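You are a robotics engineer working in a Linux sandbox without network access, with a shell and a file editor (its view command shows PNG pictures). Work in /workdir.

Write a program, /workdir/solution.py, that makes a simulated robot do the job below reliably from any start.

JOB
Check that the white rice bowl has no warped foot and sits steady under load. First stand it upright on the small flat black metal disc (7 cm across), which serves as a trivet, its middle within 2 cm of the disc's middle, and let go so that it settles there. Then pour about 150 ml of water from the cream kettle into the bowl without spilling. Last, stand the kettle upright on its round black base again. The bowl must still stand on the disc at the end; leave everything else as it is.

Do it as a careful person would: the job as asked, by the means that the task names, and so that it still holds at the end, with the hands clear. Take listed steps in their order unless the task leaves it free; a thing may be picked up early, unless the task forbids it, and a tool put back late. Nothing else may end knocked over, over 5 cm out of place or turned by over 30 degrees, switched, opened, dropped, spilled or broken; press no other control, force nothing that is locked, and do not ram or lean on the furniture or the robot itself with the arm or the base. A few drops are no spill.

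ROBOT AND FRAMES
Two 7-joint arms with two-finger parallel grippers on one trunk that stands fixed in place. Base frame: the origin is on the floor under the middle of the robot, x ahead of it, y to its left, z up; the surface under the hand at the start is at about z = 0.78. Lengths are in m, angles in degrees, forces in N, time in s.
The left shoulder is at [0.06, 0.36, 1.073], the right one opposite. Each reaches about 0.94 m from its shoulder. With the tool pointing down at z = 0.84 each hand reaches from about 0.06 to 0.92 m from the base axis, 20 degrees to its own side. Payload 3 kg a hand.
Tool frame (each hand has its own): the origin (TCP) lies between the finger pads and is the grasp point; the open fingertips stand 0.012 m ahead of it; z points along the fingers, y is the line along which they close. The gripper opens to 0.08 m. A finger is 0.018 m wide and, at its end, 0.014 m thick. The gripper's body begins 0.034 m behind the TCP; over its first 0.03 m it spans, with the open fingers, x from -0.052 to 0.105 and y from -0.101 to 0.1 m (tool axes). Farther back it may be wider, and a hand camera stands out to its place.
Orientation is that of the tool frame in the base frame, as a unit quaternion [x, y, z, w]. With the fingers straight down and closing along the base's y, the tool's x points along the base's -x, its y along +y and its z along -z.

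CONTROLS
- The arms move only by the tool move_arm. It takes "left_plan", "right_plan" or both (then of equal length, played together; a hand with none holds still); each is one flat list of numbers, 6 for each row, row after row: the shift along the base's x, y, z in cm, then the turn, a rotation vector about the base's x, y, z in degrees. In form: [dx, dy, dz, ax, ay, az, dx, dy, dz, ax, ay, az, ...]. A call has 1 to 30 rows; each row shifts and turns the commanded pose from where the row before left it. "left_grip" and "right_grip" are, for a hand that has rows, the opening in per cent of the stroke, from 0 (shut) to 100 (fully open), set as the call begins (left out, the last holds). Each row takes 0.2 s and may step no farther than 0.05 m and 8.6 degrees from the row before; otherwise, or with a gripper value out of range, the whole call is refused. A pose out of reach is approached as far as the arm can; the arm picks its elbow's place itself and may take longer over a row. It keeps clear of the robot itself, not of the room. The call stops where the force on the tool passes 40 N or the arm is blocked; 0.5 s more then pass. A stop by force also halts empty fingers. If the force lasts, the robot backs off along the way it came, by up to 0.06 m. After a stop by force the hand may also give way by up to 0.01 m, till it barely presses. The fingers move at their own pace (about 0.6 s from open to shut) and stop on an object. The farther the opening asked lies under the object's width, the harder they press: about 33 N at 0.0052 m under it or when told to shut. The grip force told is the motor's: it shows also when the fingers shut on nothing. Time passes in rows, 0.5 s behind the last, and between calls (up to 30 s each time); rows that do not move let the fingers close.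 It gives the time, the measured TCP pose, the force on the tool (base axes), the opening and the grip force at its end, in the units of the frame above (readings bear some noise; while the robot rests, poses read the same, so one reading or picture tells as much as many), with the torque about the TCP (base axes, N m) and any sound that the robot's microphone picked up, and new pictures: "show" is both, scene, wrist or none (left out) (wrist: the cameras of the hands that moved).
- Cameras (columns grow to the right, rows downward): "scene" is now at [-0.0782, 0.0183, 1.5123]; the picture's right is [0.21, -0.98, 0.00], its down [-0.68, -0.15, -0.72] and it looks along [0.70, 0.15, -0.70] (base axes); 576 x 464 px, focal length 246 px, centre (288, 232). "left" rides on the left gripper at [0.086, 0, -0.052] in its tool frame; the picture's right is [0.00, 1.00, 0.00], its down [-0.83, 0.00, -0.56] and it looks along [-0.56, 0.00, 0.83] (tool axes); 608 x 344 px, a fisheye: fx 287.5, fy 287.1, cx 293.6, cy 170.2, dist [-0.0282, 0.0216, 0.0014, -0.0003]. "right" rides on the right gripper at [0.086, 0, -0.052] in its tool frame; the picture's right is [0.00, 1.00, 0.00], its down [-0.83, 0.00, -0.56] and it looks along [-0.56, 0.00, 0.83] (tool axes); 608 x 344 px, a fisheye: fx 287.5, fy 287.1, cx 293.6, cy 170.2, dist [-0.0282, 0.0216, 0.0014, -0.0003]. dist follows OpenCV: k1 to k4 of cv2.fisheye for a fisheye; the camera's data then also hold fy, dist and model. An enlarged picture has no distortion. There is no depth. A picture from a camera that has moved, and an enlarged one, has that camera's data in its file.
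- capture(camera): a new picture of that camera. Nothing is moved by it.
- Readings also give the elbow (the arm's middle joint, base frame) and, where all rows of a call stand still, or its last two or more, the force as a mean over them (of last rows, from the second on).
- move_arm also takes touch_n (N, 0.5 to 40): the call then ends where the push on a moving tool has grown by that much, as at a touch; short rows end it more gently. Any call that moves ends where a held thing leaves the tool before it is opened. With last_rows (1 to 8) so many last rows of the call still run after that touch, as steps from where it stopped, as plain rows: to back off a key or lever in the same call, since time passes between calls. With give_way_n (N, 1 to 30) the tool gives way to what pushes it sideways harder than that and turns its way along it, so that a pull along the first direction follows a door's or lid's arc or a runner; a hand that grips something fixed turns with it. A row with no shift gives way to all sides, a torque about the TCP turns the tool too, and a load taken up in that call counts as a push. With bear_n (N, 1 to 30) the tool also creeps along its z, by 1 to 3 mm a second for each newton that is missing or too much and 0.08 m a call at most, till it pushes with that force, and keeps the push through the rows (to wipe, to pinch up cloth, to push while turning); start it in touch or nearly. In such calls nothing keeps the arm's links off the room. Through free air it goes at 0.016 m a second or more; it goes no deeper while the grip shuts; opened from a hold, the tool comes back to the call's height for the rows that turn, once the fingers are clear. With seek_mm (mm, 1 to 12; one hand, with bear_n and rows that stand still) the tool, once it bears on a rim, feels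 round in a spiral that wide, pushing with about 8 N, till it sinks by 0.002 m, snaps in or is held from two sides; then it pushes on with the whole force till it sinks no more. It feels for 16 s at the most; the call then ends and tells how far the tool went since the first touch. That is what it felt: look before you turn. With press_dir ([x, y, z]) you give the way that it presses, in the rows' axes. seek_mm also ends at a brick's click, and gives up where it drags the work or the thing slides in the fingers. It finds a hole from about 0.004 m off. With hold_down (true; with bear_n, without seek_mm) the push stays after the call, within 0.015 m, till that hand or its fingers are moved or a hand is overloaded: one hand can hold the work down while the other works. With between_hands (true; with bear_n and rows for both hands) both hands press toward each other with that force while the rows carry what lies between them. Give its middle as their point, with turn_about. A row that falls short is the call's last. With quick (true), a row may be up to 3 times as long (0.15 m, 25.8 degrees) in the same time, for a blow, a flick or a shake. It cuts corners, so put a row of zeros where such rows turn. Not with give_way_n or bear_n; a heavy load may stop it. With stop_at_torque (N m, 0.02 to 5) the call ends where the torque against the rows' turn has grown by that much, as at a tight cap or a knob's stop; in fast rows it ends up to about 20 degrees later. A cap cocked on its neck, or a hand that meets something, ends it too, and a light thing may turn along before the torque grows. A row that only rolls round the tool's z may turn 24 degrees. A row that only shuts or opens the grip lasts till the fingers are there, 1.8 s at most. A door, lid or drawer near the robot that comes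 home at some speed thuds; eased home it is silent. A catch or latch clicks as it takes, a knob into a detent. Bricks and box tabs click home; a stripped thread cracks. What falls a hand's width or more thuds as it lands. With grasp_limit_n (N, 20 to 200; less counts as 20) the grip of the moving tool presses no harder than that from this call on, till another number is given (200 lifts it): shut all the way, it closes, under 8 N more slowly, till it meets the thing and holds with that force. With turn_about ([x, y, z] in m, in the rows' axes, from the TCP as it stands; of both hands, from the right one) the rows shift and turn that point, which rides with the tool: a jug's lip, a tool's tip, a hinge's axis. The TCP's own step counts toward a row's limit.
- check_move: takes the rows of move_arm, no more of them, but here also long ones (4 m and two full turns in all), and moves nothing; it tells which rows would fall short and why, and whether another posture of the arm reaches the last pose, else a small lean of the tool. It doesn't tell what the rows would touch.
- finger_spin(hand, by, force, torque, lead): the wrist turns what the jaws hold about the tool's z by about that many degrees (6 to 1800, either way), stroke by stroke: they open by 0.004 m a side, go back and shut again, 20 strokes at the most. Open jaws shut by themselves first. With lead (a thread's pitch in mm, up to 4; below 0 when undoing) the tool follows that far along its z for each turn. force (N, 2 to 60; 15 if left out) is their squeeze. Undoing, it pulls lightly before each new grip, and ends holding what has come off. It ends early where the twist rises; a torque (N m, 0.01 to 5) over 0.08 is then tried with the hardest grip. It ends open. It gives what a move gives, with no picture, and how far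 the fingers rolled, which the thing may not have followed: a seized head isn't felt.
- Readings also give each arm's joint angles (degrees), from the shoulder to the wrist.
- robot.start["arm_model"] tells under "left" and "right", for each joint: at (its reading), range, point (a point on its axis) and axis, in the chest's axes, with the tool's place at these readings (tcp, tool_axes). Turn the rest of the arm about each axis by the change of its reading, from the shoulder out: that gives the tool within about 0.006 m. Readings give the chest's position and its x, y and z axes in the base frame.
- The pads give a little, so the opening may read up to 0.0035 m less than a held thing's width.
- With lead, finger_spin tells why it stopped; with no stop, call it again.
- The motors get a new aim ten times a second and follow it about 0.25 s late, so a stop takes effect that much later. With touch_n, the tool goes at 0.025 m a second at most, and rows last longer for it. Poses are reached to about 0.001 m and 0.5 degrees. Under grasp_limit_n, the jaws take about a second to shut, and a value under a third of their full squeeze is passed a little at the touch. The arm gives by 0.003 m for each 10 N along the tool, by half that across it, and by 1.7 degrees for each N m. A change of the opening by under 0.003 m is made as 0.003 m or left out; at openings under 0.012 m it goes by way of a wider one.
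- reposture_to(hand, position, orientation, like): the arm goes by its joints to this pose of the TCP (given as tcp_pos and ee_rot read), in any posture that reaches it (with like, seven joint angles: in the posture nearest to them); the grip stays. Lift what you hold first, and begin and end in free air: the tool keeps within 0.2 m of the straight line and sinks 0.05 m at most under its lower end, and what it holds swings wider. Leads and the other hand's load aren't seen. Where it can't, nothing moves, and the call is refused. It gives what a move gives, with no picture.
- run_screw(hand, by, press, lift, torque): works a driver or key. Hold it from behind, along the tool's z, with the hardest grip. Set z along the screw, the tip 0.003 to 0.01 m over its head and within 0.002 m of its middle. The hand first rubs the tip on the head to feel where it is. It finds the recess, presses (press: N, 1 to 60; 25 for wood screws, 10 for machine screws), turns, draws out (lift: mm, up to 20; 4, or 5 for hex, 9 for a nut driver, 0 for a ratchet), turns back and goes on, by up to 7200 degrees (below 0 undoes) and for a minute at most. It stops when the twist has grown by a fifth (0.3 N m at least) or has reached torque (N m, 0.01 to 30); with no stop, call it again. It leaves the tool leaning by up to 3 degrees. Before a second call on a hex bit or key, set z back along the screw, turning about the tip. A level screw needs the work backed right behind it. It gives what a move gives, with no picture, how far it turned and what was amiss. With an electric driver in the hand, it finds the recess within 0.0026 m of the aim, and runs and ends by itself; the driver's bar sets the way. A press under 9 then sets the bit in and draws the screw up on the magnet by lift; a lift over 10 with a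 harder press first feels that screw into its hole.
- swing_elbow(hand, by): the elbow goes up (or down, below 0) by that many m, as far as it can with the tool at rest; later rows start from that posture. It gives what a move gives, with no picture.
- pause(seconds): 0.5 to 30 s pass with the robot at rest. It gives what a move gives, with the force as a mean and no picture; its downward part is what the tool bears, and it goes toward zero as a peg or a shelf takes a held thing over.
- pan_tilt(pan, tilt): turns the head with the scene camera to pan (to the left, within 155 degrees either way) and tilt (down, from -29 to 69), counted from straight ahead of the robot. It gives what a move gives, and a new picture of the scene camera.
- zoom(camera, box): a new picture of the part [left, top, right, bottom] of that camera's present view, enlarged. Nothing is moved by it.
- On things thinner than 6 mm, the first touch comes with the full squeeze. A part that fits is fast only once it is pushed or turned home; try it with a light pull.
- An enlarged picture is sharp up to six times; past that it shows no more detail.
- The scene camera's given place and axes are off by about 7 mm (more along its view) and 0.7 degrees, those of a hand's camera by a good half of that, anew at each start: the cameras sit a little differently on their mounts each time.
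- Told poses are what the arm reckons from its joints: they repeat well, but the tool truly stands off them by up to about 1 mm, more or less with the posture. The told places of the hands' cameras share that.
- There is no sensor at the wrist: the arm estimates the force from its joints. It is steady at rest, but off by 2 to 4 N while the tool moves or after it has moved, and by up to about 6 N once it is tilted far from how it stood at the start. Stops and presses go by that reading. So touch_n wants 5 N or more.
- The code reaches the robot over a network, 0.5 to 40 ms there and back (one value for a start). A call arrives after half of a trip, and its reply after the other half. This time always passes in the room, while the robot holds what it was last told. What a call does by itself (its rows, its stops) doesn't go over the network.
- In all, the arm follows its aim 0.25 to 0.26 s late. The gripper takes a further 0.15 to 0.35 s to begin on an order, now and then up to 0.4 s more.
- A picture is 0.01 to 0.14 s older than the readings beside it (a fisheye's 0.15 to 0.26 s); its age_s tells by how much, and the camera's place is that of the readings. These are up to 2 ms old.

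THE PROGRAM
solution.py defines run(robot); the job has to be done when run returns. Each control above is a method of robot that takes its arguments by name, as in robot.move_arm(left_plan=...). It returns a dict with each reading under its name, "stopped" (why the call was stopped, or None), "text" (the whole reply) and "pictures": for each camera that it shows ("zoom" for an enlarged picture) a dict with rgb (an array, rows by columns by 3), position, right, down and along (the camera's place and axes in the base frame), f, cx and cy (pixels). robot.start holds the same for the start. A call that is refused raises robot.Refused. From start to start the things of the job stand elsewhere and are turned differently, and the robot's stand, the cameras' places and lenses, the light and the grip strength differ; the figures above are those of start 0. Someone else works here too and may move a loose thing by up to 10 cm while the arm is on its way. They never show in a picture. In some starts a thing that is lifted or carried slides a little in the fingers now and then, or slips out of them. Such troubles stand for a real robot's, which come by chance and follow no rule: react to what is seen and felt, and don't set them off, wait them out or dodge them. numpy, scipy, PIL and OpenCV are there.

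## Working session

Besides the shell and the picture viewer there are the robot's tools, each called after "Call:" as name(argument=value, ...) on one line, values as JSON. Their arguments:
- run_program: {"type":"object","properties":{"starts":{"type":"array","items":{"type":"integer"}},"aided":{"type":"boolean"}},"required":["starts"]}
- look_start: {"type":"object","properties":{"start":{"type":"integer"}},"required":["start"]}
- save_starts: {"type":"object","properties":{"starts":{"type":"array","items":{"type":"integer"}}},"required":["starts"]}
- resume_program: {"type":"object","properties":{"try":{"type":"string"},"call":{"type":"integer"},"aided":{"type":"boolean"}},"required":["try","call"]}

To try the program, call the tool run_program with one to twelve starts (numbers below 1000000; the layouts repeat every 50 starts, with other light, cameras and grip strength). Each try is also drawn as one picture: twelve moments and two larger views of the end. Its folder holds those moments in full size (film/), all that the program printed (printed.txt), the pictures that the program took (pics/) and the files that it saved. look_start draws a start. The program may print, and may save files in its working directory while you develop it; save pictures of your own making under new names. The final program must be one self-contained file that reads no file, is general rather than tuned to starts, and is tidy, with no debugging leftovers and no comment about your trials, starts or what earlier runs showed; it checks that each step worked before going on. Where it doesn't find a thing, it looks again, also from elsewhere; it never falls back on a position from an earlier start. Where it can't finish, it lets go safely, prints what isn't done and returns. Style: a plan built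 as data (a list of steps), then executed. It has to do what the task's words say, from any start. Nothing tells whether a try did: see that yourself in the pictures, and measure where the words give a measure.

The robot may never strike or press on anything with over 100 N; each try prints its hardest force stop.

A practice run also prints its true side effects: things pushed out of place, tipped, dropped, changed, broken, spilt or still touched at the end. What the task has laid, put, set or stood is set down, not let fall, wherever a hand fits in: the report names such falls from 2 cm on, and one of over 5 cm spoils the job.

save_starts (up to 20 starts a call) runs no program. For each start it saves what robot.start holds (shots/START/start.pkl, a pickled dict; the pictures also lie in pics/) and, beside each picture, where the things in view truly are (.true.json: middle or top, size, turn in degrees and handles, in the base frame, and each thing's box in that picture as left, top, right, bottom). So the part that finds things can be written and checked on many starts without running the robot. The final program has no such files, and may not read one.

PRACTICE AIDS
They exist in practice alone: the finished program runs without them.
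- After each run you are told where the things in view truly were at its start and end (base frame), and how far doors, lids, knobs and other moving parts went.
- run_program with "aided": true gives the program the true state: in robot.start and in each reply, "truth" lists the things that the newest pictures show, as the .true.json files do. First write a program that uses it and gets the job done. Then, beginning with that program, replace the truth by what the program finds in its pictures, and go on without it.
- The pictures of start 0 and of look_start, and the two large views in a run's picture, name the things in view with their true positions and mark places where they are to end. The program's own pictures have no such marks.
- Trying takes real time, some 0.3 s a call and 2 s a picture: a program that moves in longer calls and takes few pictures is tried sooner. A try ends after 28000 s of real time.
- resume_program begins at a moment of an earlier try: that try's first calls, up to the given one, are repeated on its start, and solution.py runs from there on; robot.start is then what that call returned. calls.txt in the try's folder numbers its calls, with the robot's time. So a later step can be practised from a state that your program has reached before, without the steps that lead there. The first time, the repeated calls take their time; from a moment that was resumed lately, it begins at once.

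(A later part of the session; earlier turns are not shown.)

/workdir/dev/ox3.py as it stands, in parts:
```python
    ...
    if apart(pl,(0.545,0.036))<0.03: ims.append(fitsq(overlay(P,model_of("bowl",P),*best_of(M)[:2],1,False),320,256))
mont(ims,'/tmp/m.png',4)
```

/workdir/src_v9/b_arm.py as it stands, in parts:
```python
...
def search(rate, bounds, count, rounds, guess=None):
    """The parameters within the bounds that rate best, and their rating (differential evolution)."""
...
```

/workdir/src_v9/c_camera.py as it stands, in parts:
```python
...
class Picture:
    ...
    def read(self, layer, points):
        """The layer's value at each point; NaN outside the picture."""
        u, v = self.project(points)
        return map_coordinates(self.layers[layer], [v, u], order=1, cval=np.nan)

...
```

Call:
run_program(starts=[702,704,708,709,710,716,717,721,733,735,736,747])

```text
start 702: the program ran to its end; ended at 302 s after 177 calls; force stops 0; side effects: none; picture: runs/077_start702/film.png
truly, at the start (base frame, m): rice bowl middle [0.607, 0.169, 0.812], turned 109.0 degrees; burner cap middle [0.371, 0.134, 0.788], turned 27.0 degrees; kettle middle [0.708, -0.123, 0.894], turned -90.0 degrees; kettle lid middle [0.709, -0.095, 0.995], turned to -0.0 degrees (shut 0.0, open 82.0); kettle switch middle [0.611, -0.147, 0.818], turned to -0.0 degrees (shut 0.0, open 14.0); sponge middle [0.53, -0.25, 0.795]; urn tap lever middle [0.535, -0.51, 0.953], turned to 0.0 degrees (shut 0.0, open 60.0); urn heat dial middle [0.582, -0.45, 0.831], turned to 180.0 degrees (shut 180.0, open 0.0); mug middle [0.631, 0.392, 0.828], turned -80.0 degrees; kettle base middle [0.708, -0.092, 0.791], turned -90.0 degrees; microwave power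 dial middle [0.59, 0.597, 0.974], turned to 180.0 degrees (shut 0.0, open 180.0); mug middle [0.764, 0.267, 0.828], turned -103.0 degrees; mug middle [0.769, 0.141, 0.828], turned -86.0 degrees
truly, at the end (base frame, m): rice bowl middle [0.375, 0.13, 0.828], turned 149.0 degrees; burner cap middle [0.371, 0.134, 0.788], turned 27.0 degrees; kettle middle [0.679, -0.088, 0.894], turned 171.0 degrees; urn lid middle [0.691, -0.51, 1.187], turned -90.0 degrees; urn tap lever middle [0.535, -0.51, 0.953], turned to 0.0 degrees (shut 0.0, open 60.0); microwave power dial middle [0.59, 0.597, 0.974], turned to 180.0 degrees (shut 0.0, open 180.0)
truly, parts that move: kettle lid turns from 0 (shut) to 82 (open) degrees: -0 at the start, -0 to -0 on the way, -0 at the end; kettle switch turns from 0 (shut) to 14 (open) degrees: -0 at the start, -0 to -0 on the way, 0 at the end; urn tap lever turns from 0 (shut) to 60 (open) degrees: 0 at the start, 0 to 0 on the way, 0 at the end; urn heat dial turns from 180 (shut) to 0 (open) degrees: 180 at the start, 180 to 180 on the way, 180 at the end; microwave power dial turns from 0 (shut) to 180 (open) degrees: 180 at the start, 180 to 180 on the way, 180 at the end; microwave timer dial turns from 0 (shut) to 300 (open) degrees: -0 at the start, -0 to -0 on the way, -0 at the end
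Could not pick up the bowl: the bowl is not where it should be.
Done: the bowl stands on the disc with about 140 ml, the kettle on its base.

start 704: the program ran to its end; ended at 316 s after 189 calls; force stops 0; side effects: none; picture: runs/077_start704/film.png
truly, at the start (base frame, m): rice bowl middle [0.555, 0.112, 0.812], turned 132.0 degrees; burner cap middle [0.379, -0.144, 0.788], turned -19.0 degrees; kettle middle [0.79, -0.369, 0.894], turned -90.0 degrees; urn tap lever middle [0.535, -0.61, 0.953], turned to 0.0 degrees (shut 0.0, open 60.0); sponge middle [0.53, -0.35, 0.795]; mug middle [0.713, 0.146, 0.828], turned -80.0 degrees; urn heat dial middle [0.582, -0.55, 0.831], turned to 180.0 degrees (shut 180.0, open 0.0); kettle lid middle [0.791, -0.341, 0.995], turned to -0.0 degrees (shut 0.0, open 82.0); kettle switch middle [0.693, -0.393, 0.818], turned to -0.0 degrees (shut 0.0, open 14.0); urn middle [0.665, -0.61, 0.975], turned -90.0 degrees; microwave power dial middle [0.59, 0.497, 0.974], turned to 180.0 degrees (shut 0.0, open 180.0); mug middle [0.849, 0.145, 0.828], turned -92.0 degrees; mug middle [0.846, 0.021, 0.828], turned -103.0 degrees; tea towel middle [0.371, -0.653, 0.781], its own corners [[0.291, -0.5, 0.782], [0.289, -0.796, 0.781], [0.442, -0.803, 0.781], [0.444, -0.507, 0.782]], 100% lying open; microwave timer dial middle [0.59, 0.497, 0.877], turned to -0.0 degrees (shut 0.0, open 300.0); kettle base middle [0.79, -0.338, 0.791], turned -90.0 degrees
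truly, at the end (base frame, m): rice bowl middle [0.383, -0.15, 0.828], turned 71.0 degrees; burner cap middle [0.379, -0.144, 0.788], turned -19.0 degrees; kettle middle [0.775, -0.312, 0.894], turned 119.0 degrees; urn lid middle [0.691, -0.61, 1.187], turned -90.0 degrees; urn tap lever middle [0.535, -0.61, 0.953], turned to 0.0 degrees (shut 0.0, open 60.0); microwave power dial middle [0.59, 0.497, 0.974], turned to 180.0 degrees (shut 0.0, open 180.0)
truly, parts that move: urn tap lever turns from 0 (shut) to 60 (open) degrees: 0 at the start, 0 to 0 on the way, 0 at the end; urn heat dial turns from 180 (shut) to 0 (open) degrees: 180 at the start, 180 to 180 on the way, 180 at the end; kettle lid turns from 0 (shut) to 82 (open) degrees: -0 at the start, -0 to 1.7 on the way, -0 at the end; kettle switch turns from 0 (shut) to 14 (open) degrees: -0 at the start, -0 to -0 on the way, 0 at the end; microwave power dial turns from 0 (shut) to 180 (open) degrees: 180 at the start, 180 to 180 on the way, 180 at the end; microwave timer dial turns from 0 (shut) to 300 (open) degrees: -0 at the start, -0 to -0 on the way, -0 at the end; tea table right drawer slides from 0 (shut) to 320 (open) mm: 0 at the start, 0 to 0 on the way, 0 at the end
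Done: the bowl stands on the disc with about 136 ml, the kettle on its base.

start 708: the program ran to its end; ended at 275 s after 162 calls; force stops 0; side effects: none; picture: runs/077_start708/film.png
truly, at the start (base frame, m): rice bowl middle [0.652, 0.328, 0.812], turned -163.0 degrees; burner cap middle [0.403, 0.279, 0.788], turned 114.0 degrees; kettle middle [0.88, -0.223, 0.894], turned -90.0 degrees; kettle lid middle [0.881, -0.195, 0.995], turned to -0.0 degrees (shut 0.0, open 82.0); microwave power dial middle [0.59, 0.497, 0.974], turned to 180.0 degrees (shut 0.0, open 180.0); kettle switch middle [0.783, -0.247, 0.818], turned to -0.0 degrees (shut 0.0, open 14.0); microwave timer dial middle [0.59, 0.497, 0.877], turned to -0.0 degrees (shut 0.0, open 300.0); sponge middle [0.53, -0.35, 0.795]; kettle base middle [0.88, -0.192, 0.791], turned -90.0 degrees; mug middle [0.803, 0.292, 0.828], turned -80.0 degrees; urn lid middle [0.691, -0.61, 1.187], turned -90.0 degrees; urn heat dial middle [0.582, -0.55, 0.831], turned to 180.0 degrees (shut 180.0, open 0.0); urn tap lever middle [0.535, -0.61, 0.953], turned to 0.0 degrees (shut 0.0, open 60.0)
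truly, at the end (base frame, m): rice bowl middle [0.406, 0.28, 0.828], turned -138.0 degrees; burner cap middle [0.403, 0.279, 0.788], turned 114.0 degrees; kettle middle [0.851, -0.187, 0.894], turned 167.0 degrees; urn lid middle [0.691, -0.61, 1.187], turned -90.0 degrees; urn tap lever middle [0.535, -0.61, 0.953], turned to 0.0 degrees (shut 0.0, open 60.0); microwave power dial middle [0.59, 0.497, 0.974], turned to 180.0 degrees (shut 0.0, open 180.0)
truly, parts that move: kettle lid turns from 0 (shut) to 82 (open) degrees: -0 at the start, -0 to -0 on the way, -0 at the end; microwave power dial turns from 0 (shut) to 180 (open) degrees: 180 at the start, 180 to 180 on the way, 180 at the end; kettle switch turns from 0 (shut) to 14 (open) degrees: -0 at the start, -0 to -0 on the way, 0 at the end; microwave timer dial turns from 0 (shut) to 300 (open) degrees: -0 at the start, -0 to -0 on the way, -0 at the end; urn heat dial turns from 180 (shut) to 0 (open) degrees: 180 at the start, 180 to 180 on the way, 180 at the end; urn tap lever turns from 0 (shut) to 60 (open) degrees: 0 at the start, 0 to 0 on the way, 0 at the end; lunch box lid turns from 0 (shut) to 105 (open) degrees: -0 at the start, -0 to -0 on the way, -0 at the end; tea table left drawer slides from 0 (shut) to 320 (open) mm: -0 at the start, -0 to -0 on the way, -0 at the end
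Done: the bowl stands on the disc with about 138 ml, the kettle on its base.

start 709: the program ran to its end; ended at 279 s after 166 calls; force stops 0; side effects: none; picture: runs/077_start709/film.png
truly, at the start (base frame, m): rice bowl middle [0.775, 0.202, 0.812], turned 99.0 degrees; burner cap middle [0.363, 0.291, 0.788], turned 91.0 degrees; kettle middle [0.88, -0.123, 0.894], turned -90.0 degrees; sponge middle [0.53, -0.25, 0.795]; kettle lid middle [0.881, -0.095, 0.995], turned to -0.0 degrees (shut 0.0, open 82.0); urn lid middle [0.691, -0.51, 1.187], turned -90.0 degrees; urn tap lever middle [0.535, -0.51, 0.953], turned to 0.0 degrees (shut 0.0, open 60.0); kettle switch middle [0.783, -0.147, 0.818], turned to -0.0 degrees (shut 0.0, open 14.0); urn heat dial middle [0.582, -0.45, 0.831], turned to 180.0 degrees (shut 180.0, open 0.0); urn middle [0.665, -0.51, 0.975], turned -90.0 degrees; microwave power dial middle [0.59, 0.597, 0.974], turned to 180.0 degrees (shut 0.0, open 180.0); kettle base middle [0.88, -0.092, 0.791], turned -90.0 degrees
truly, at the end (base frame, m): rice bowl middle [0.375, 0.292, 0.828], turned 164.0 degrees; burner cap middle [0.363, 0.291, 0.788], turned 90.0 degrees; kettle middle [0.85, -0.095, 0.894], turned -178.0 degrees; urn lid middle [0.691, -0.51, 1.187], turned -90.0 degrees; urn tap lever middle [0.535, -0.51, 0.953], turned to 0.0 degrees (shut 0.0, open 60.0); microwave power dial middle [0.59, 0.597, 0.974], turned to 180.0 degrees (shut 0.0, open 180.0)
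truly, parts that move: kettle lid turns from 0 (shut) to 82 (open) degrees: -0 at the start, -0 to -0 on the way, -0 at the end; urn tap lever turns from 0 (shut) to 60 (open) degrees: 0 at the start, 0 to 0 on the way, 0 at the end; kettle switch turns from 0 (shut) to 14 (open) degrees: -0 at the start, -0 to -0 on the way, 0 at the end; urn heat dial turns from 180 (shut) to 0 (open) degrees: 180 at the start, 180 to 180 on the way, 180 at the end; microwave power dial turns from 0 (shut) to 180 (open) degrees: 180 at the start, 180 to 180 on the way, 180 at the end; microwave timer dial turns from 0 (shut) to 300 (open) degrees: -0 at the start, -0 to -0 on the way, -0 at the end
Done: the bowl stands on the disc with about 146 ml, the kettle on its base.

start 710: the program ran to its end; ended at 308 s after 217 calls; force stops 0; side effects: none; picture: runs/077_start710/film.png
truly, at the start (base frame, m): rice bowl middle [0.669, -0.053, 0.812], turned 39.0 degrees; burner cap middle [0.421, -0.044, 0.788], turned 74.0 degrees; kettle middle [0.88, -0.223, 0.894], turned -90.0 degrees; sponge middle [0.53, -0.35, 0.795]; urn tap lever middle [0.535, -0.61, 0.953], turned to 0.0 degrees (shut 0.0, open 60.0); urn lid middle [0.691, -0.61, 1.187], turned -90.0 degrees; urn heat dial middle [0.582, -0.55, 0.831], turned to 180.0 degrees (shut 180.0, open 0.0); microwave power dial middle [0.59, 0.497, 0.974], turned to 180.0 degrees (shut 0.0, open 180.0); mug middle [0.803, 0.292, 0.828], turned -80.0 degrees
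truly, at the end (base frame, m): rice bowl middle [0.424, -0.045, 0.828], turned 21.0 degrees; burner cap middle [0.421, -0.044, 0.788], turned 74.0 degrees; kettle middle [0.862, -0.173, 0.894], turned 131.0 degrees; urn lid middle [0.691, -0.61, 1.187], turned -90.0 degrees; urn tap lever middle [0.535, -0.61, 0.953], turned to 0.0 degrees (shut 0.0, open 60.0); microwave power dial middle [0.59, 0.497, 0.974], turned to 180.0 degrees (shut 0.0, open 180.0)
truly, parts that move: urn tap lever turns from 0 (shut) to 60 (open) degrees: 0 at the start, 0 to 0 on the way, 0 at the end; urn heat dial turns from 180 (shut) to 0 (open) degrees: 180 at the start, 180 to 180 on the way, 180 at the end; microwave power dial turns from 0 (shut) to 180 (open) degrees: 180 at the start, 180 to 180 on the way, 180 at the end; kettle lid turns from 0 (shut) to 82 (open) degrees: -0 at the start, -0 to -0 on the way, -0 at the end; kettle switch turns from 0 (shut) to 14 (open) degrees: -0 at the start, -0 to -0 on the way, 0 at the end; microwave timer dial turns from 0 (shut) to 300 (open) degrees: -0 at the start, -0 to -0 on the way, -0 at the end
Done: the bowl stands on the disc with about 139 ml, the kettle on its base.

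start 716: the program ran to its end; ended at 264 s after 162 calls; force stops 0; side effects: none; picture: runs/077_start716/film.png
truly, at the start (base frame, m): rice bowl middle [0.606, 0.137, 0.812], turned -32.0 degrees; burner cap middle [0.436, 0.174, 0.788], turned 123.0 degrees; kettle middle [0.879, -0.173, 0.894], turned -90.0 degrees; kettle lid middle [0.88, -0.145, 0.995], turned to -0.0 degrees (shut 0.0, open 82.0); sponge middle [0.58, -0.3, 0.795]; microwave power dial middle [0.64, 0.547, 0.974], turned to 180.0 degrees (shut 0.0, open 180.0); kettle switch middle [0.782, -0.197, 0.818], turned to -0.0 degrees (shut 0.0, open 14.0); urn lid middle [0.741, -0.56, 1.187], turned -90.0 degrees; urn tap lever middle [0.585, -0.56, 0.953], turned to 0.0 degrees (shut 0.0, open 60.0); microwave timer dial middle [0.64, 0.547, 0.877], turned to -0.0 degrees (shut 0.0, open 300.0); urn heat dial middle [0.632, -0.5, 0.831], turned to 180.0 degrees (shut 180.0, open 0.0); urn middle [0.715, -0.56, 0.975], turned -90.0 degrees; kettle base middle [0.879, -0.142, 0.791], turned -90.0 degrees; mug middle [0.802, 0.342, 0.828], turned -80.0 degrees
truly, at the end (base frame, m): rice bowl middle [0.439, 0.171, 0.828], turned -59.0 degrees; burner cap middle [0.436, 0.174, 0.788], turned 123.0 degrees; kettle middle [0.858, -0.119, 0.894], turned 126.0 degrees; urn tap lever middle [0.585, -0.56, 0.953], turned to 0.0 degrees (shut 0.0, open 60.0); urn lid middle [0.741, -0.56, 1.187], turned -90.0 degrees; microwave power dial middle [0.64, 0.547, 0.974], turned to 180.0 degrees (shut 0.0, open 180.0)
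truly, parts that move: kettle lid turns from 0 (shut) to 82 (open) degrees: -0 at the start, -0 to -0 on the way, -0 at the end; microwave power dial turns from 0 (shut) to 180 (open) degrees: 180 at the start, 180 to 180 on the way, 180 at the end; kettle switch turns from 0 (shut) to 14 (open) degrees: -0 at the start, -0 to -0 on the way, 0 at the end; urn tap lever turns from 0 (shut) to 60 (open) degrees: 0 at the start, 0 to 0 on the way, 0 at the end; microwave timer dial turns from 0 (shut) to 300 (open) degrees: -0 at the start, -0 to -0 on the way, -0 at the end; urn heat dial turns from 180 (shut) to 0 (open) degrees: 180 at the start, 180 to 180 on the way, 180 at the end; lunch box lid turns from 0 (shut) to 105 (open) degrees: -0 at the start, -0 to -0 on the way, -0 at the end
Done: the bowl stands on the disc with about 145 ml, the kettle on its base.

start 717: the program ran to its end; ended at 294 s after 175 calls; force stops 0; side effects: none; picture: runs/077_start717/film.png
truly, at the start (base frame, m): rice bowl middle [0.572, 0.234, 0.812], turned 171.0 degrees; burner cap middle [0.41, 0.186, 0.788], turned 63.0 degrees; kettle middle [0.79, -0.223, 0.894], turned -90.0 degrees; kettle lid middle [0.791, -0.195, 0.995], turned to -0.0 degrees (shut 0.0, open 82.0); mug middle [0.713, 0.292, 0.828], turned -80.0 degrees; microwave power dial middle [0.59, 0.547, 0.974], turned to 180.0 degrees (shut 0.0, open 180.0); kettle switch middle [0.693, -0.247, 0.818], turned to -0.0 degrees (shut 0.0, open 14.0); urn lid middle [0.691, -0.56, 1.187], turned -90.0 degrees; mug middle [0.849, 0.291, 0.828], turned -92.0 degrees; mug middle [0.846, 0.167, 0.828], turned -103.0 degrees; microwave timer dial middle [0.59, 0.547, 0.877], turned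 to -0.0 degrees (shut 0.0, open 300.0); sponge middle [0.53, -0.3, 0.795]; kettle base middle [0.79, -0.192, 0.791], turned -90.0 degrees; mug middle [0.851, 0.041, 0.828], turned -86.0 degrees; urn tap lever middle [0.535, -0.56, 0.953], turned to 0.0 degrees (shut 0.0, open 60.0); urn heat dial middle [0.582, -0.5, 0.831], turned to 180.0 degrees (shut 180.0, open 0.0)
truly, at the end (base frame, m): rice bowl middle [0.42, 0.19, 0.828], turned -167.0 degrees; burner cap middle [0.41, 0.186, 0.788], turned 63.0 degrees; kettle middle [0.761, -0.183, 0.894], turned 162.0 degrees; urn lid middle [0.691, -0.56, 1.187], turned -90.0 degrees; urn tap lever middle [0.535, -0.56, 0.953], turned to 0.0 degrees (shut 0.0, open 60.0); microwave power dial middle [0.59, 0.547, 0.974], turned to 180.0 degrees (shut 0.0, open 180.0)
truly, parts that move: kettle lid turns from 0 (shut) to 82 (open) degrees: -0 at the start, -0 to 2 on the way, -0 at the end; microwave power dial turns from 0 (shut) to 180 (open) degrees: 180 at the start, 180 to 180 on the way, 180 at the end; kettle switch turns from 0 (shut) to 14 (open) degrees: -0 at the start, -0 to -0 on the way, 0 at the end; microwave timer dial turns from 0 (shut) to 300 (open) degrees: -0 at the start, -0 to -0 on the way, -0 at the end; urn tap lever turns from 0 (shut) to 60 (open) degrees: 0 at the start, 0 to 0 on the way, 0 at the end; urn heat dial turns from 180 (shut) to 0 (open) degrees: 180 at the start, 180 to 180 on the way, 180 at the end
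Could not pick up the bowl: the bowl is not where it should be.
Done: the bowl stands on the disc with about 145 ml, the kettle on its base.

start 721: the program ran to its end; ended at 298 s after 192 calls; force stops 0; side effects: none; picture: runs/077_start721/film.png
truly, at the start (base frame, m): rice bowl middle [0.638, -0.031, 0.812], turned -56.0 degrees; burner cap middle [0.419, -0.148, 0.788], turned -13.0 degrees; kettle middle [0.79, -0.299, 0.894], turned -90.0 degrees; urn lid middle [0.691, -0.56, 1.187], turned -90.0 degrees; urn tap lever middle [0.535, -0.56, 0.953], turned to 0.0 degrees (shut 0.0, open 60.0); urn heat dial middle [0.582, -0.5, 0.831], turned to 180.0 degrees (shut 180.0, open 0.0); kettle lid middle [0.791, -0.271, 0.995], turned to -0.0 degrees (shut 0.0, open 82.0); urn middle [0.665, -0.56, 0.975], turned -90.0 degrees; sponge middle [0.53, -0.3, 0.795]; kettle switch middle [0.693, -0.323, 0.818], turned to -0.0 degrees (shut 0.0, open 14.0); tea towel middle [0.371, -0.603, 0.781], its own corners [[0.291, -0.45, 0.782], [0.289, -0.746, 0.781], [0.442, -0.753, 0.781], [0.444, -0.457, 0.782]], 100% lying open; mug middle [0.713, 0.216, 0.828], turned -80.0 degrees
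truly, at the end (base frame, m): rice bowl middle [0.426, -0.15, 0.828], turned -99.0 degrees; burner cap middle [0.419, -0.148, 0.788], turned -13.0 degrees; kettle middle [0.776, -0.244, 0.894], turned 123.0 degrees; urn lid middle [0.691, -0.56, 1.187], turned -90.0 degrees; urn tap lever middle [0.535, -0.56, 0.953], turned to 0.0 degrees (shut 0.0, open 60.0); microwave power dial middle [0.59, 0.547, 0.974], turned to 180.0 degrees (shut 0.0, open 180.0)
truly, parts that move: urn tap lever turns from 0 (shut) to 60 (open) degrees: 0 at the start, 0 to 0 on the way, 0 at the end; urn heat dial turns from 180 (shut) to 0 (open) degrees: 180 at the start, 180 to 180 on the way, 180 at the end; kettle lid turns from 0 (shut) to 82 (open) degrees: -0 at the start, -0 to 2.2 on the way, -0 at the end; kettle switch turns from 0 (shut) to 14 (open) degrees: -0 at the start, -0 to -0 on the way, 0 at the end; microwave power dial turns from 0 (shut) to 180 (open) degrees: 180 at the start, 180 to 180 on the way, 180 at the end; tea table right drawer slides from 0 (shut) to 320 (open) mm: 0 at the start, 0 to 0 on the way, 0 at the end
Done: the bowl stands on the disc with about 158 ml, the kettle on its base.

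start 733: the program ran to its end; ended at 420 s after 257 calls; force stops 0; side effects: none; picture: runs/077_start733/film.png
truly, at the start (base frame, m): rice bowl middle [0.678, 0.018, 0.812], turned -163.0 degrees; burner cap middle [0.503, -0.146, 0.788], turned -138.0 degrees; kettle middle [0.84, -0.311, 0.894], turned -90.0 degrees; urn tap lever middle [0.585, -0.56, 0.953], turned to 0.0 degrees (shut 0.0, open 60.0); mug middle [0.763, 0.204, 0.828], turned -80.0 degrees; urn lid middle [0.741, -0.56, 1.187], turned -90.0 degrees; sponge middle [0.58, -0.3, 0.795]; urn heat dial middle [0.632, -0.5, 0.831], turned to 180.0 degrees (shut 180.0, open 0.0); microwave power dial middle [0.64, 0.547, 0.974], turned to 180.0 degrees (shut 0.0, open 180.0)
truly, at the end (base frame, m): rice bowl middle [0.508, -0.149, 0.828], turned 171.0 degrees; burner cap middle [0.503, -0.146, 0.788], turned -138.0 degrees; kettle middle [0.833, -0.254, 0.894], turned 126.0 degrees; urn tap lever middle [0.585, -0.56, 0.953], turned to 0.0 degrees (shut 0.0, open 60.0); urn lid middle [0.741, -0.56, 1.187], turned -90.0 degrees; microwave power dial middle [0.64, 0.547, 0.974], turned to 180.0 degrees (shut 0.0, open 180.0)
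truly, parts that move: urn tap lever turns from 0 (shut) to 60 (open) degrees: 0 at the start, 0 to 0 on the way, 0 at the end; urn heat dial turns from 180 (shut) to 0 (open) degrees: 180 at the start, 180 to 180 on the way, 180 at the end; microwave power dial turns from 0 (shut) to 180 (open) degrees: 180 at the start, 180 to 180 on the way, 180 at the end; kettle lid turns from 0 (shut) to 82 (open) degrees: -0 at the start, -0 to 3.5 on the way, -0 at the end; kettle switch turns from 0 (shut) to 14 (open) degrees: -0 at the start, -0 to -0 on the way, 0 at the end; tea table right drawer slides from 0 (shut) to 320 (open) mm: 0 at the start, 0 to 0 on the way, 0 at the end
Done: the bowl stands on the disc with about 159 ml, the kettle on its base.

start 735: the program ran to its end; ended at 271 s after 168 calls; force stops 0; side effects: none; picture: runs/077_start735/film.png
truly, at the start (base frame, m): rice bowl middle [0.506, 0.062, 0.812], turned 129.0 degrees; burner cap middle [0.356, 0.209, 0.788], turned 77.0 degrees; kettle middle [0.704, -0.173, 0.894], turned -90.0 degrees; kettle lid middle [0.705, -0.145, 0.995], turned to -0.0 degrees (shut 0.0, open 82.0); kettle switch middle [0.607, -0.197, 0.818], turned to -0.0 degrees (shut 0.0, open 14.0); sponge middle [0.53, -0.3, 0.795]; urn lid middle [0.691, -0.56, 1.187], turned -90.0 degrees; kettle base middle [0.704, -0.142, 0.791], turned -90.0 degrees; mug middle [0.627, 0.342, 0.828], turned -80.0 degrees; mug middle [0.76, 0.217, 0.828], turned -103.0 degrees; mug middle [0.765, 0.091, 0.828], turned -86.0 degrees; urn tap lever middle [0.535, -0.56, 0.953], turned to 0.0 degrees (shut 0.0, open 60.0); microwave power dial middle [0.59, 0.547, 0.974], turned to 180.0 degrees (shut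 0.0, open 180.0); urn heat dial middle [0.582, -0.5, 0.831], turned to 180.0 degrees (shut 180.0, open 0.0); mug middle [0.763, 0.341, 0.828], turned -92.0 degrees
truly, at the end (base frame, m): rice bowl middle [0.364, 0.212, 0.828], turned 174.0 degrees; burner cap middle [0.356, 0.209, 0.788], turned 77.0 degrees; kettle middle [0.675, -0.135, 0.894], turned 165.0 degrees; urn lid middle [0.691, -0.56, 1.187], turned -90.0 degrees; urn tap lever middle [0.535, -0.56, 0.953], turned to 0.0 degrees (shut 0.0, open 60.0); microwave power dial middle [0.59, 0.547, 0.974], turned to 180.0 degrees (shut 0.0, open 180.0)
truly, parts that move: kettle lid turns from 0 (shut) to 82 (open) degrees: -0 at the start, -0 to -0 on the way, -0 at the end; kettle switch turns from 0 (shut) to 14 (open) degrees: -0 at the start, -0 to -0 on the way, 0 at the end; urn tap lever turns from 0 (shut) to 60 (open) degrees: 0 at the start, 0 to 0 on the way, 0 at the end; microwave power dial turns from 0 (shut) to 180 (open) degrees: 180 at the start, 180 to 180 on the way, 180 at the end; urn heat dial turns from 180 (shut) to 0 (open) degrees: 180 at the start, 180 to 180 on the way, 180 at the end; microwave timer dial turns from 0 (shut) to 300 (open) degrees: -0 at the start, -0 to -0 on the way, -0 at the end
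Done: the bowl stands on the disc with about 142 ml, the kettle on its base.

start 736: the program ran to its end; ended at 287 s after 174 calls; force stops 0; side effects: none; picture: runs/077_start736/film.png
truly, at the start (base frame, m): rice bowl middle [0.664, 0.062, 0.812], turned 89.0 degrees; burner cap middle [0.475, 0.294, 0.788], turned -73.0 degrees; kettle middle [0.79, -0.235, 0.894], turned -90.0 degrees; sponge middle [0.53, -0.3, 0.795]; kettle lid middle [0.791, -0.207, 0.995], turned to -0.0 degrees (shut 0.0, open 82.0); urn tap lever middle [0.535, -0.56, 0.953], turned to 0.0 degrees (shut 0.0, open 60.0); microwave power dial middle [0.59, 0.547, 0.974], turned to 180.0 degrees (shut 0.0, open 180.0); mug middle [0.713, 0.28, 0.828], turned -80.0 degrees; kettle switch middle [0.693, -0.259, 0.818], turned to -0.0 degrees (shut 0.0, open 14.0); urn heat dial middle [0.582, -0.5, 0.831], turned to 180.0 degrees (shut 180.0, open 0.0); microwave timer dial middle [0.59, 0.547, 0.877], turned to -0.0 degrees (shut 0.0, open 300.0); mug middle [0.849, 0.279, 0.828], turned -92.0 degrees; mug middle [0.846, 0.155, 0.828], turned -103.0 degrees; urn middle [0.665, -0.56, 0.975], turned -90.0 degrees; kettle base middle [0.79, -0.204, 0.791], turned -90.0 degrees
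truly, at the end (base frame, m): rice bowl middle [0.476, 0.292, 0.828], turned 125.0 degrees; burner cap middle [0.475, 0.294, 0.788], turned -73.0 degrees; kettle middle [0.762, -0.193, 0.894], turned 157.0 degrees; urn lid middle [0.691, -0.56, 1.187], turned -90.0 degrees; urn tap lever middle [0.535, -0.56, 0.953], turned to 0.0 degrees (shut 0.0, open 60.0); microwave power dial middle [0.59, 0.547, 0.974], turned to 180.0 degrees (shut 0.0, open 180.0)
truly, parts that move: kettle lid turns from 0 (shut) to 82 (open) degrees: -0 at the start, -0 to 2.2 on the way, -0 at the end; urn tap lever turns from 0 (shut) to 60 (open) degrees: 0 at the start, 0 to 0 on the way, 0 at the end; microwave power dial turns from 0 (shut) to 180 (open) degrees: 180 at the start, 180 to 180 on the way, 180 at the end; kettle switch turns from 0 (shut) to 14 (open) degrees: -0 at the start, -0 to -0 on the way, 0 at the end; urn heat dial turns from 180 (shut) to 0 (open) degrees: 180 at the start, 180 to 180 on the way, 180 at the end; microwave timer dial turns from 0 (shut) to 300 (open) degrees: -0 at the start, -0 to -0 on the way, -0 at the end
Done: the bowl stands on the disc with about 146 ml, the kettle on its base.

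start 747: the program ran to its end; ended at 308 s after 222 calls; force stops 0; side effects: none; picture: runs/077_start747/film.png
truly, at the start (base frame, m): rice bowl middle [0.639, 0.076, 0.812], turned -165.0 degrees; burner cap middle [0.439, 0.242, 0.788], turned -53.0 degrees; kettle middle [0.84, -0.112, 0.894], turned -90.0 degrees; kettle lid middle [0.841, -0.084, 0.995], turned to -0.0 degrees (shut 0.0, open 82.0); microwave power dial middle [0.64, 0.547, 0.974], turned to 180.0 degrees (shut 0.0, open 180.0); kettle switch middle [0.743, -0.136, 0.818], turned to -0.0 degrees (shut 0.0, open 14.0); sponge middle [0.58, -0.3, 0.795]; microwave timer dial middle [0.64, 0.547, 0.877], turned to -0.0 degrees (shut 0.0, open 300.0); urn lid middle [0.741, -0.56, 1.187], turned -90.0 degrees; kettle base middle [0.84, -0.081, 0.791], turned -90.0 degrees; urn tap lever middle [0.585, -0.56, 0.953], turned to 0.0 degrees (shut 0.0, open 60.0); mug middle [0.763, 0.403, 0.828], turned -80.0 degrees
truly, at the end (base frame, m): rice bowl middle [0.441, 0.24, 0.828], turned -129.0 degrees; burner cap middle [0.439, 0.242, 0.788], turned -53.0 degrees; kettle middle [0.821, -0.058, 0.894], turned 130.0 degrees; urn tap lever middle [0.585, -0.56, 0.953], turned to 0.0 degrees (shut 0.0, open 60.0); urn lid middle [0.741, -0.56, 1.187], turned -90.0 degrees; microwave power dial middle [0.64, 0.547, 0.974], turned to 180.0 degrees (shut 0.0, open 180.0)
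truly, parts that move: kettle lid turns from 0 (shut) to 82 (open) degrees: -0 at the start, -0 to -0 on the way, -0 at the end; microwave power dial turns from 0 (shut) to 180 (open) degrees: 180 at the start, 180 to 180 on the way, 180 at the end; kettle switch turns from 0 (shut) to 14 (open) degrees: -0 at the start, -0 to -0 on the way, 0 at the end; microwave timer dial turns from 0 (shut) to 300 (open) degrees: -0 at the start, -0 to -0 on the way, -0 at the end; urn tap lever turns from 0 (shut) to 60 (open) degrees: 0 at the start, 0 to 0 on the way, 0 at the end; urn heat dial turns from 180 (shut) to 0 (open) degrees: 180 at the start, 180 to 180 on the way, 180 at the end; lunch box lid turns from 0 (shut) to 105 (open) degrees: -0 at the start, -0 to -0 on the way, -0 at the end; microwave door turns from 0 (shut) to 100 (open) degrees: 0 at the start, 0 to 0 on the way, 0 at the end
Done: the bowl stands on the disc with about 140 ml, the kettle on its base.
```

```bash
cd /workdir && export OMP_NUM_THREADS=1 && python - <<'P'
import glob,cv2,numpy as np,re
for pat in ('070','072','073','075','076','077'):
    v=[int(m.group(1)) for d in sorted(glob.glob(f'runs/{pat}_*')) for m in [re.search(r'about (\d+) ml',open(d+'/printed.txt').read())] if m]
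    print(pat,v,np.mean(v).round(1))
ims=[]
for d in sorted(glob.glob('runs/077_*')):
    Z=sorted(glob.glob(d+'/pics/*_zoom.png'))
    pair=[cv2.resize(cv2.imread(f),(270,216)) for f in Z[-2:]]
    cv2.putText(pair[0],d[-3:],(5,20),0,0.7,(0,0,255),2)
    ims.append(np.hstack(pair))
cv2.imwrite('/tmp/m.png',np.vstack([np.hstack(ims[i:i+3]) for i in range(0,12,3)]))
ims=[]
for d in sorted(glob.glob('runs/077_*')):
    im=cv2.imread(sorted(glob.glob(d+'/film/*.png'))[-1]); h,w=im.shape[:2]
    im=cv2.resize(im[int(.2*h):int(.8*h)],(540,260)); cv2.putText(im,d[-3:],(5,20),0,0.7,(0,0,255),2); ims.append(im)
cv2.imwrite('/tmp/m2.png',np.vstack([np.hstack(ims[i:i+3]) for i in range(0,12,3)]))
E={702:((.375,.13),(.371,.134)),704:((.383,-.15),(.379,-.144)),708:((.406,.28),(.403,.279)),709:((.375,.292),(.363,.291)),710:((.424,-.045),(.421,-.044)),716:((.439,.171),(.436,.174)),717:((.42,.19),(.41,.186)),721:((.426,-.15),(.419,-.148)),733:((.508,-.149),(.503,-.146)),735:((.364,.212),(.356,.209)),736:((.476,.292),(.475,.294)),747:((.441,.24),(.439,.242))}
print({k:round(1000*np.hypot(*np.subtract(*v))) for k,v in E.items()})
# kettle axis before and after (middle lies 0.031 toward the spout... see sign from start)
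K={702:(.708,-.123,.679,-.088,171),704:(.79,-.369,.775,-.312,119),708:(.88,-.223,.851,-.187,167),709:(.88,-.123,.85,-.095,-178),710:(.88,-.223,.862,-.173,131),716:(.879,-.173,.858,-.119,126),717:(.79,-.223,.761,-.183,162),721:(.79,-.299,.776,-.244,123),733:(.84,-.311,.833,-.254,126),735:(.704,-.173,.675,-.135,165),736:(.79,-.235,.762,-.193,157),747:(.84,-.112,.821,-.058,130)}
print({k:round(1000*np.hypot(x1-.031*np.cos(np.radians(a))-x0,y1-.031*np.sin(np.radians(a))-y0-.031)) for k,(x0,y0,x1,y1,a) in K.items()})
P
```

```text
070 [151, 159, 157, 150, 163, 153, 146, 150, 148, 172, 153, 155] 154.8
072 [153, 145, 148, 157, 147, 151, 139, 148, 159, 140, 140, 147] 147.8
073 [149, 152, 145, 144, 147, 144, 152, 154, 144, 180, 153] 151.3
075 [140, 160] 150.0
076 [156, 156] 156.0
077 [140, 136, 138, 146, 139, 145, 145, 158, 159, 142, 146, 140] 144.5
{702: 6, 704: 7, 708: 3, 709: 12, 710: 3, 716: 4, 717: 11, 721: 7, 733: 6, 735: 9, 736: 2, 747: 3}
{702: 2, 704: 1, 708: 2, 709: 2, 710: 5, 716: 3, 717: 1, 721: 4, 733: 11, 735: 1, 736: 1, 747: 1}
```

View /tmp/m.png

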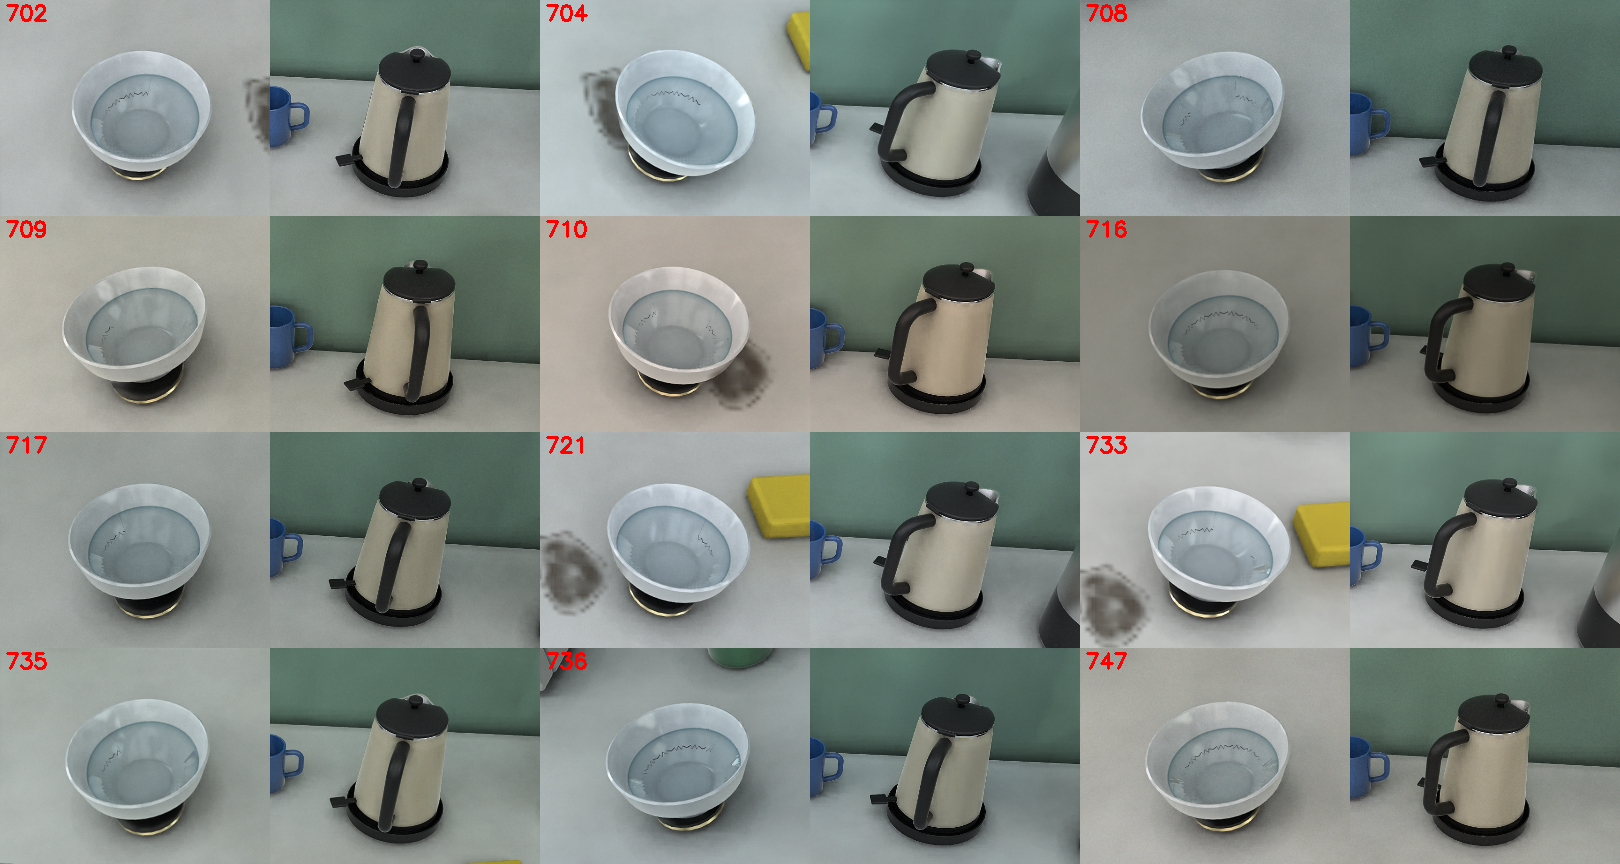

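View /tmp/m2.png

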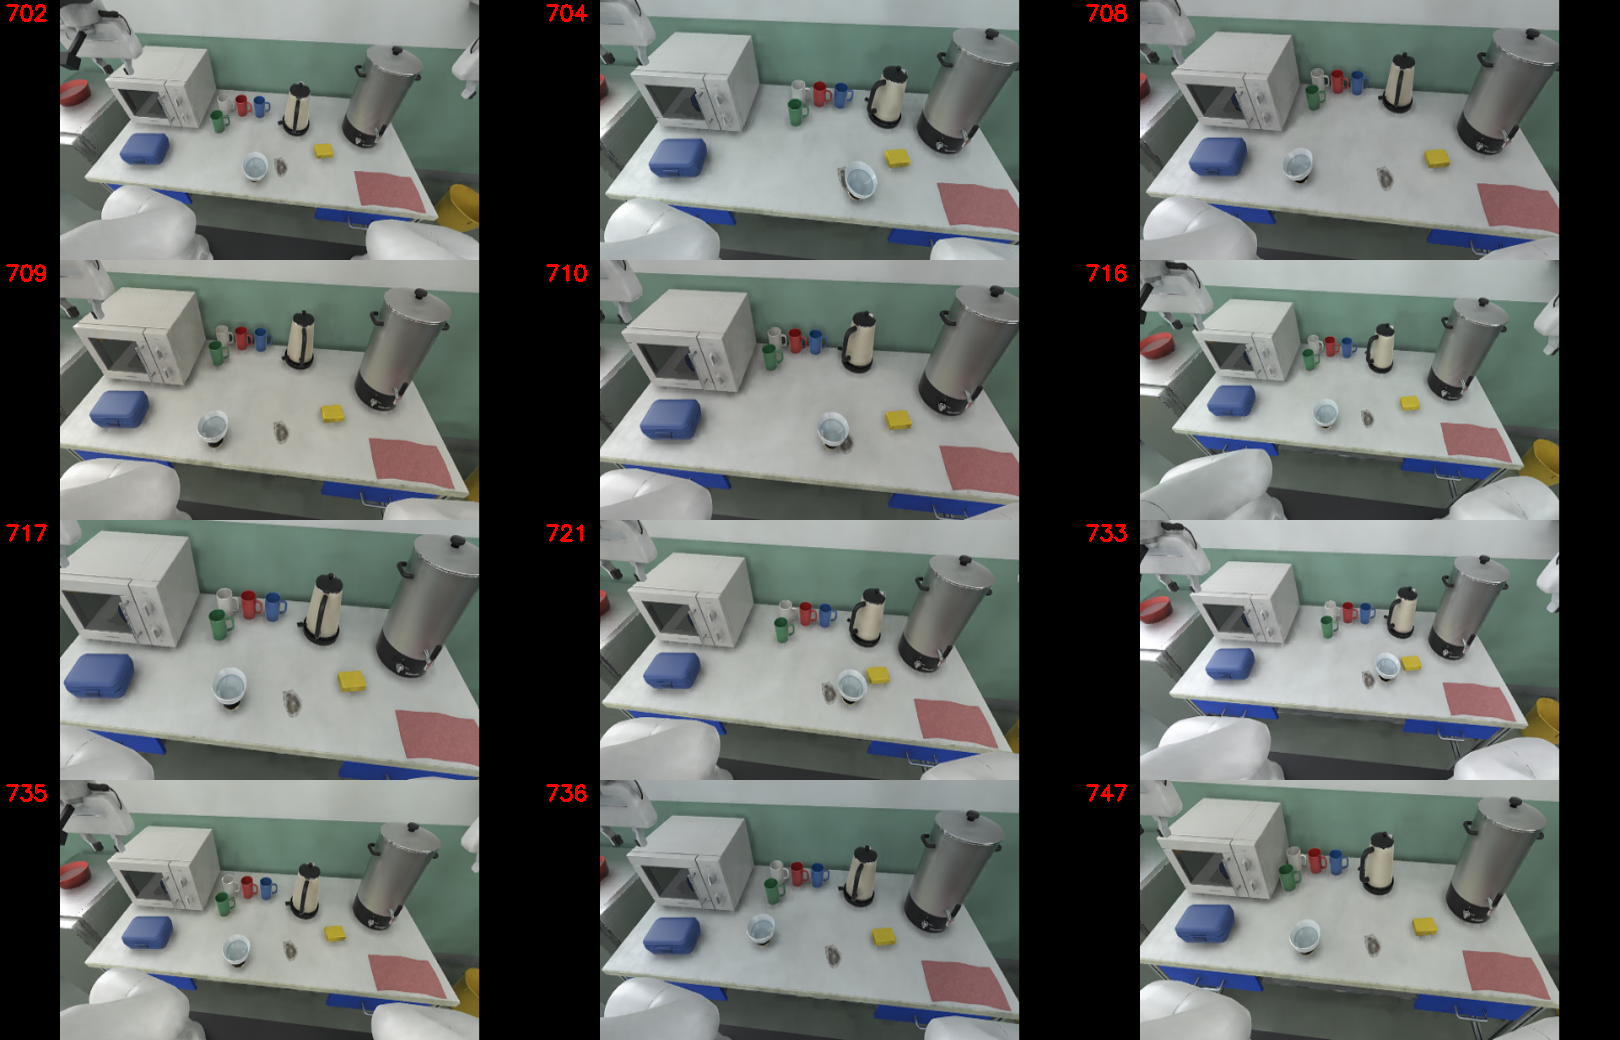

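```bash
cd /workdir && md5sum solution.py runs/076_start30/solution.py runs/077_start747/solution.py && grep -nE "open\(|imwrite|imread|pickle|truth|print\(|import " solution.py; cat runs/076_start30/printed.txt
```

```text
99f1c7913b0e73b16b1500e73affa1c5  solution.py
99f1c7913b0e73b16b1500e73affa1c5  runs/076_start30/solution.py
99f1c7913b0e73b16b1500e73affa1c5  runs/077_start747/solution.py
6:from collections import namedtuple
7:from contextlib import suppress
8:from types import SimpleNamespace
10:import cv2
11:import numpy as np
12:from scipy.ndimage import distance_transform_edt, map_coordinates
13:from scipy.spatial.transform import Rotation
1359:            print(f"Could not {name}: {trouble}.")
1367:        print(f"Done: the bowl stands on the disc with about {job.water:.0f} ml, the kettle on its base.")
1370:        print("Not done:", "; ".join(goal for goal, missed in GOALS if missed(job)) or "the last check")
Could not carry the bowl to the disc: the right arm stopped: stopped in row 7 (right hand): the held thing left the tool; the commanded pose is now the measured one.
Done: the bowl stands on the disc with about 156 ml, the kettle on its base.
```

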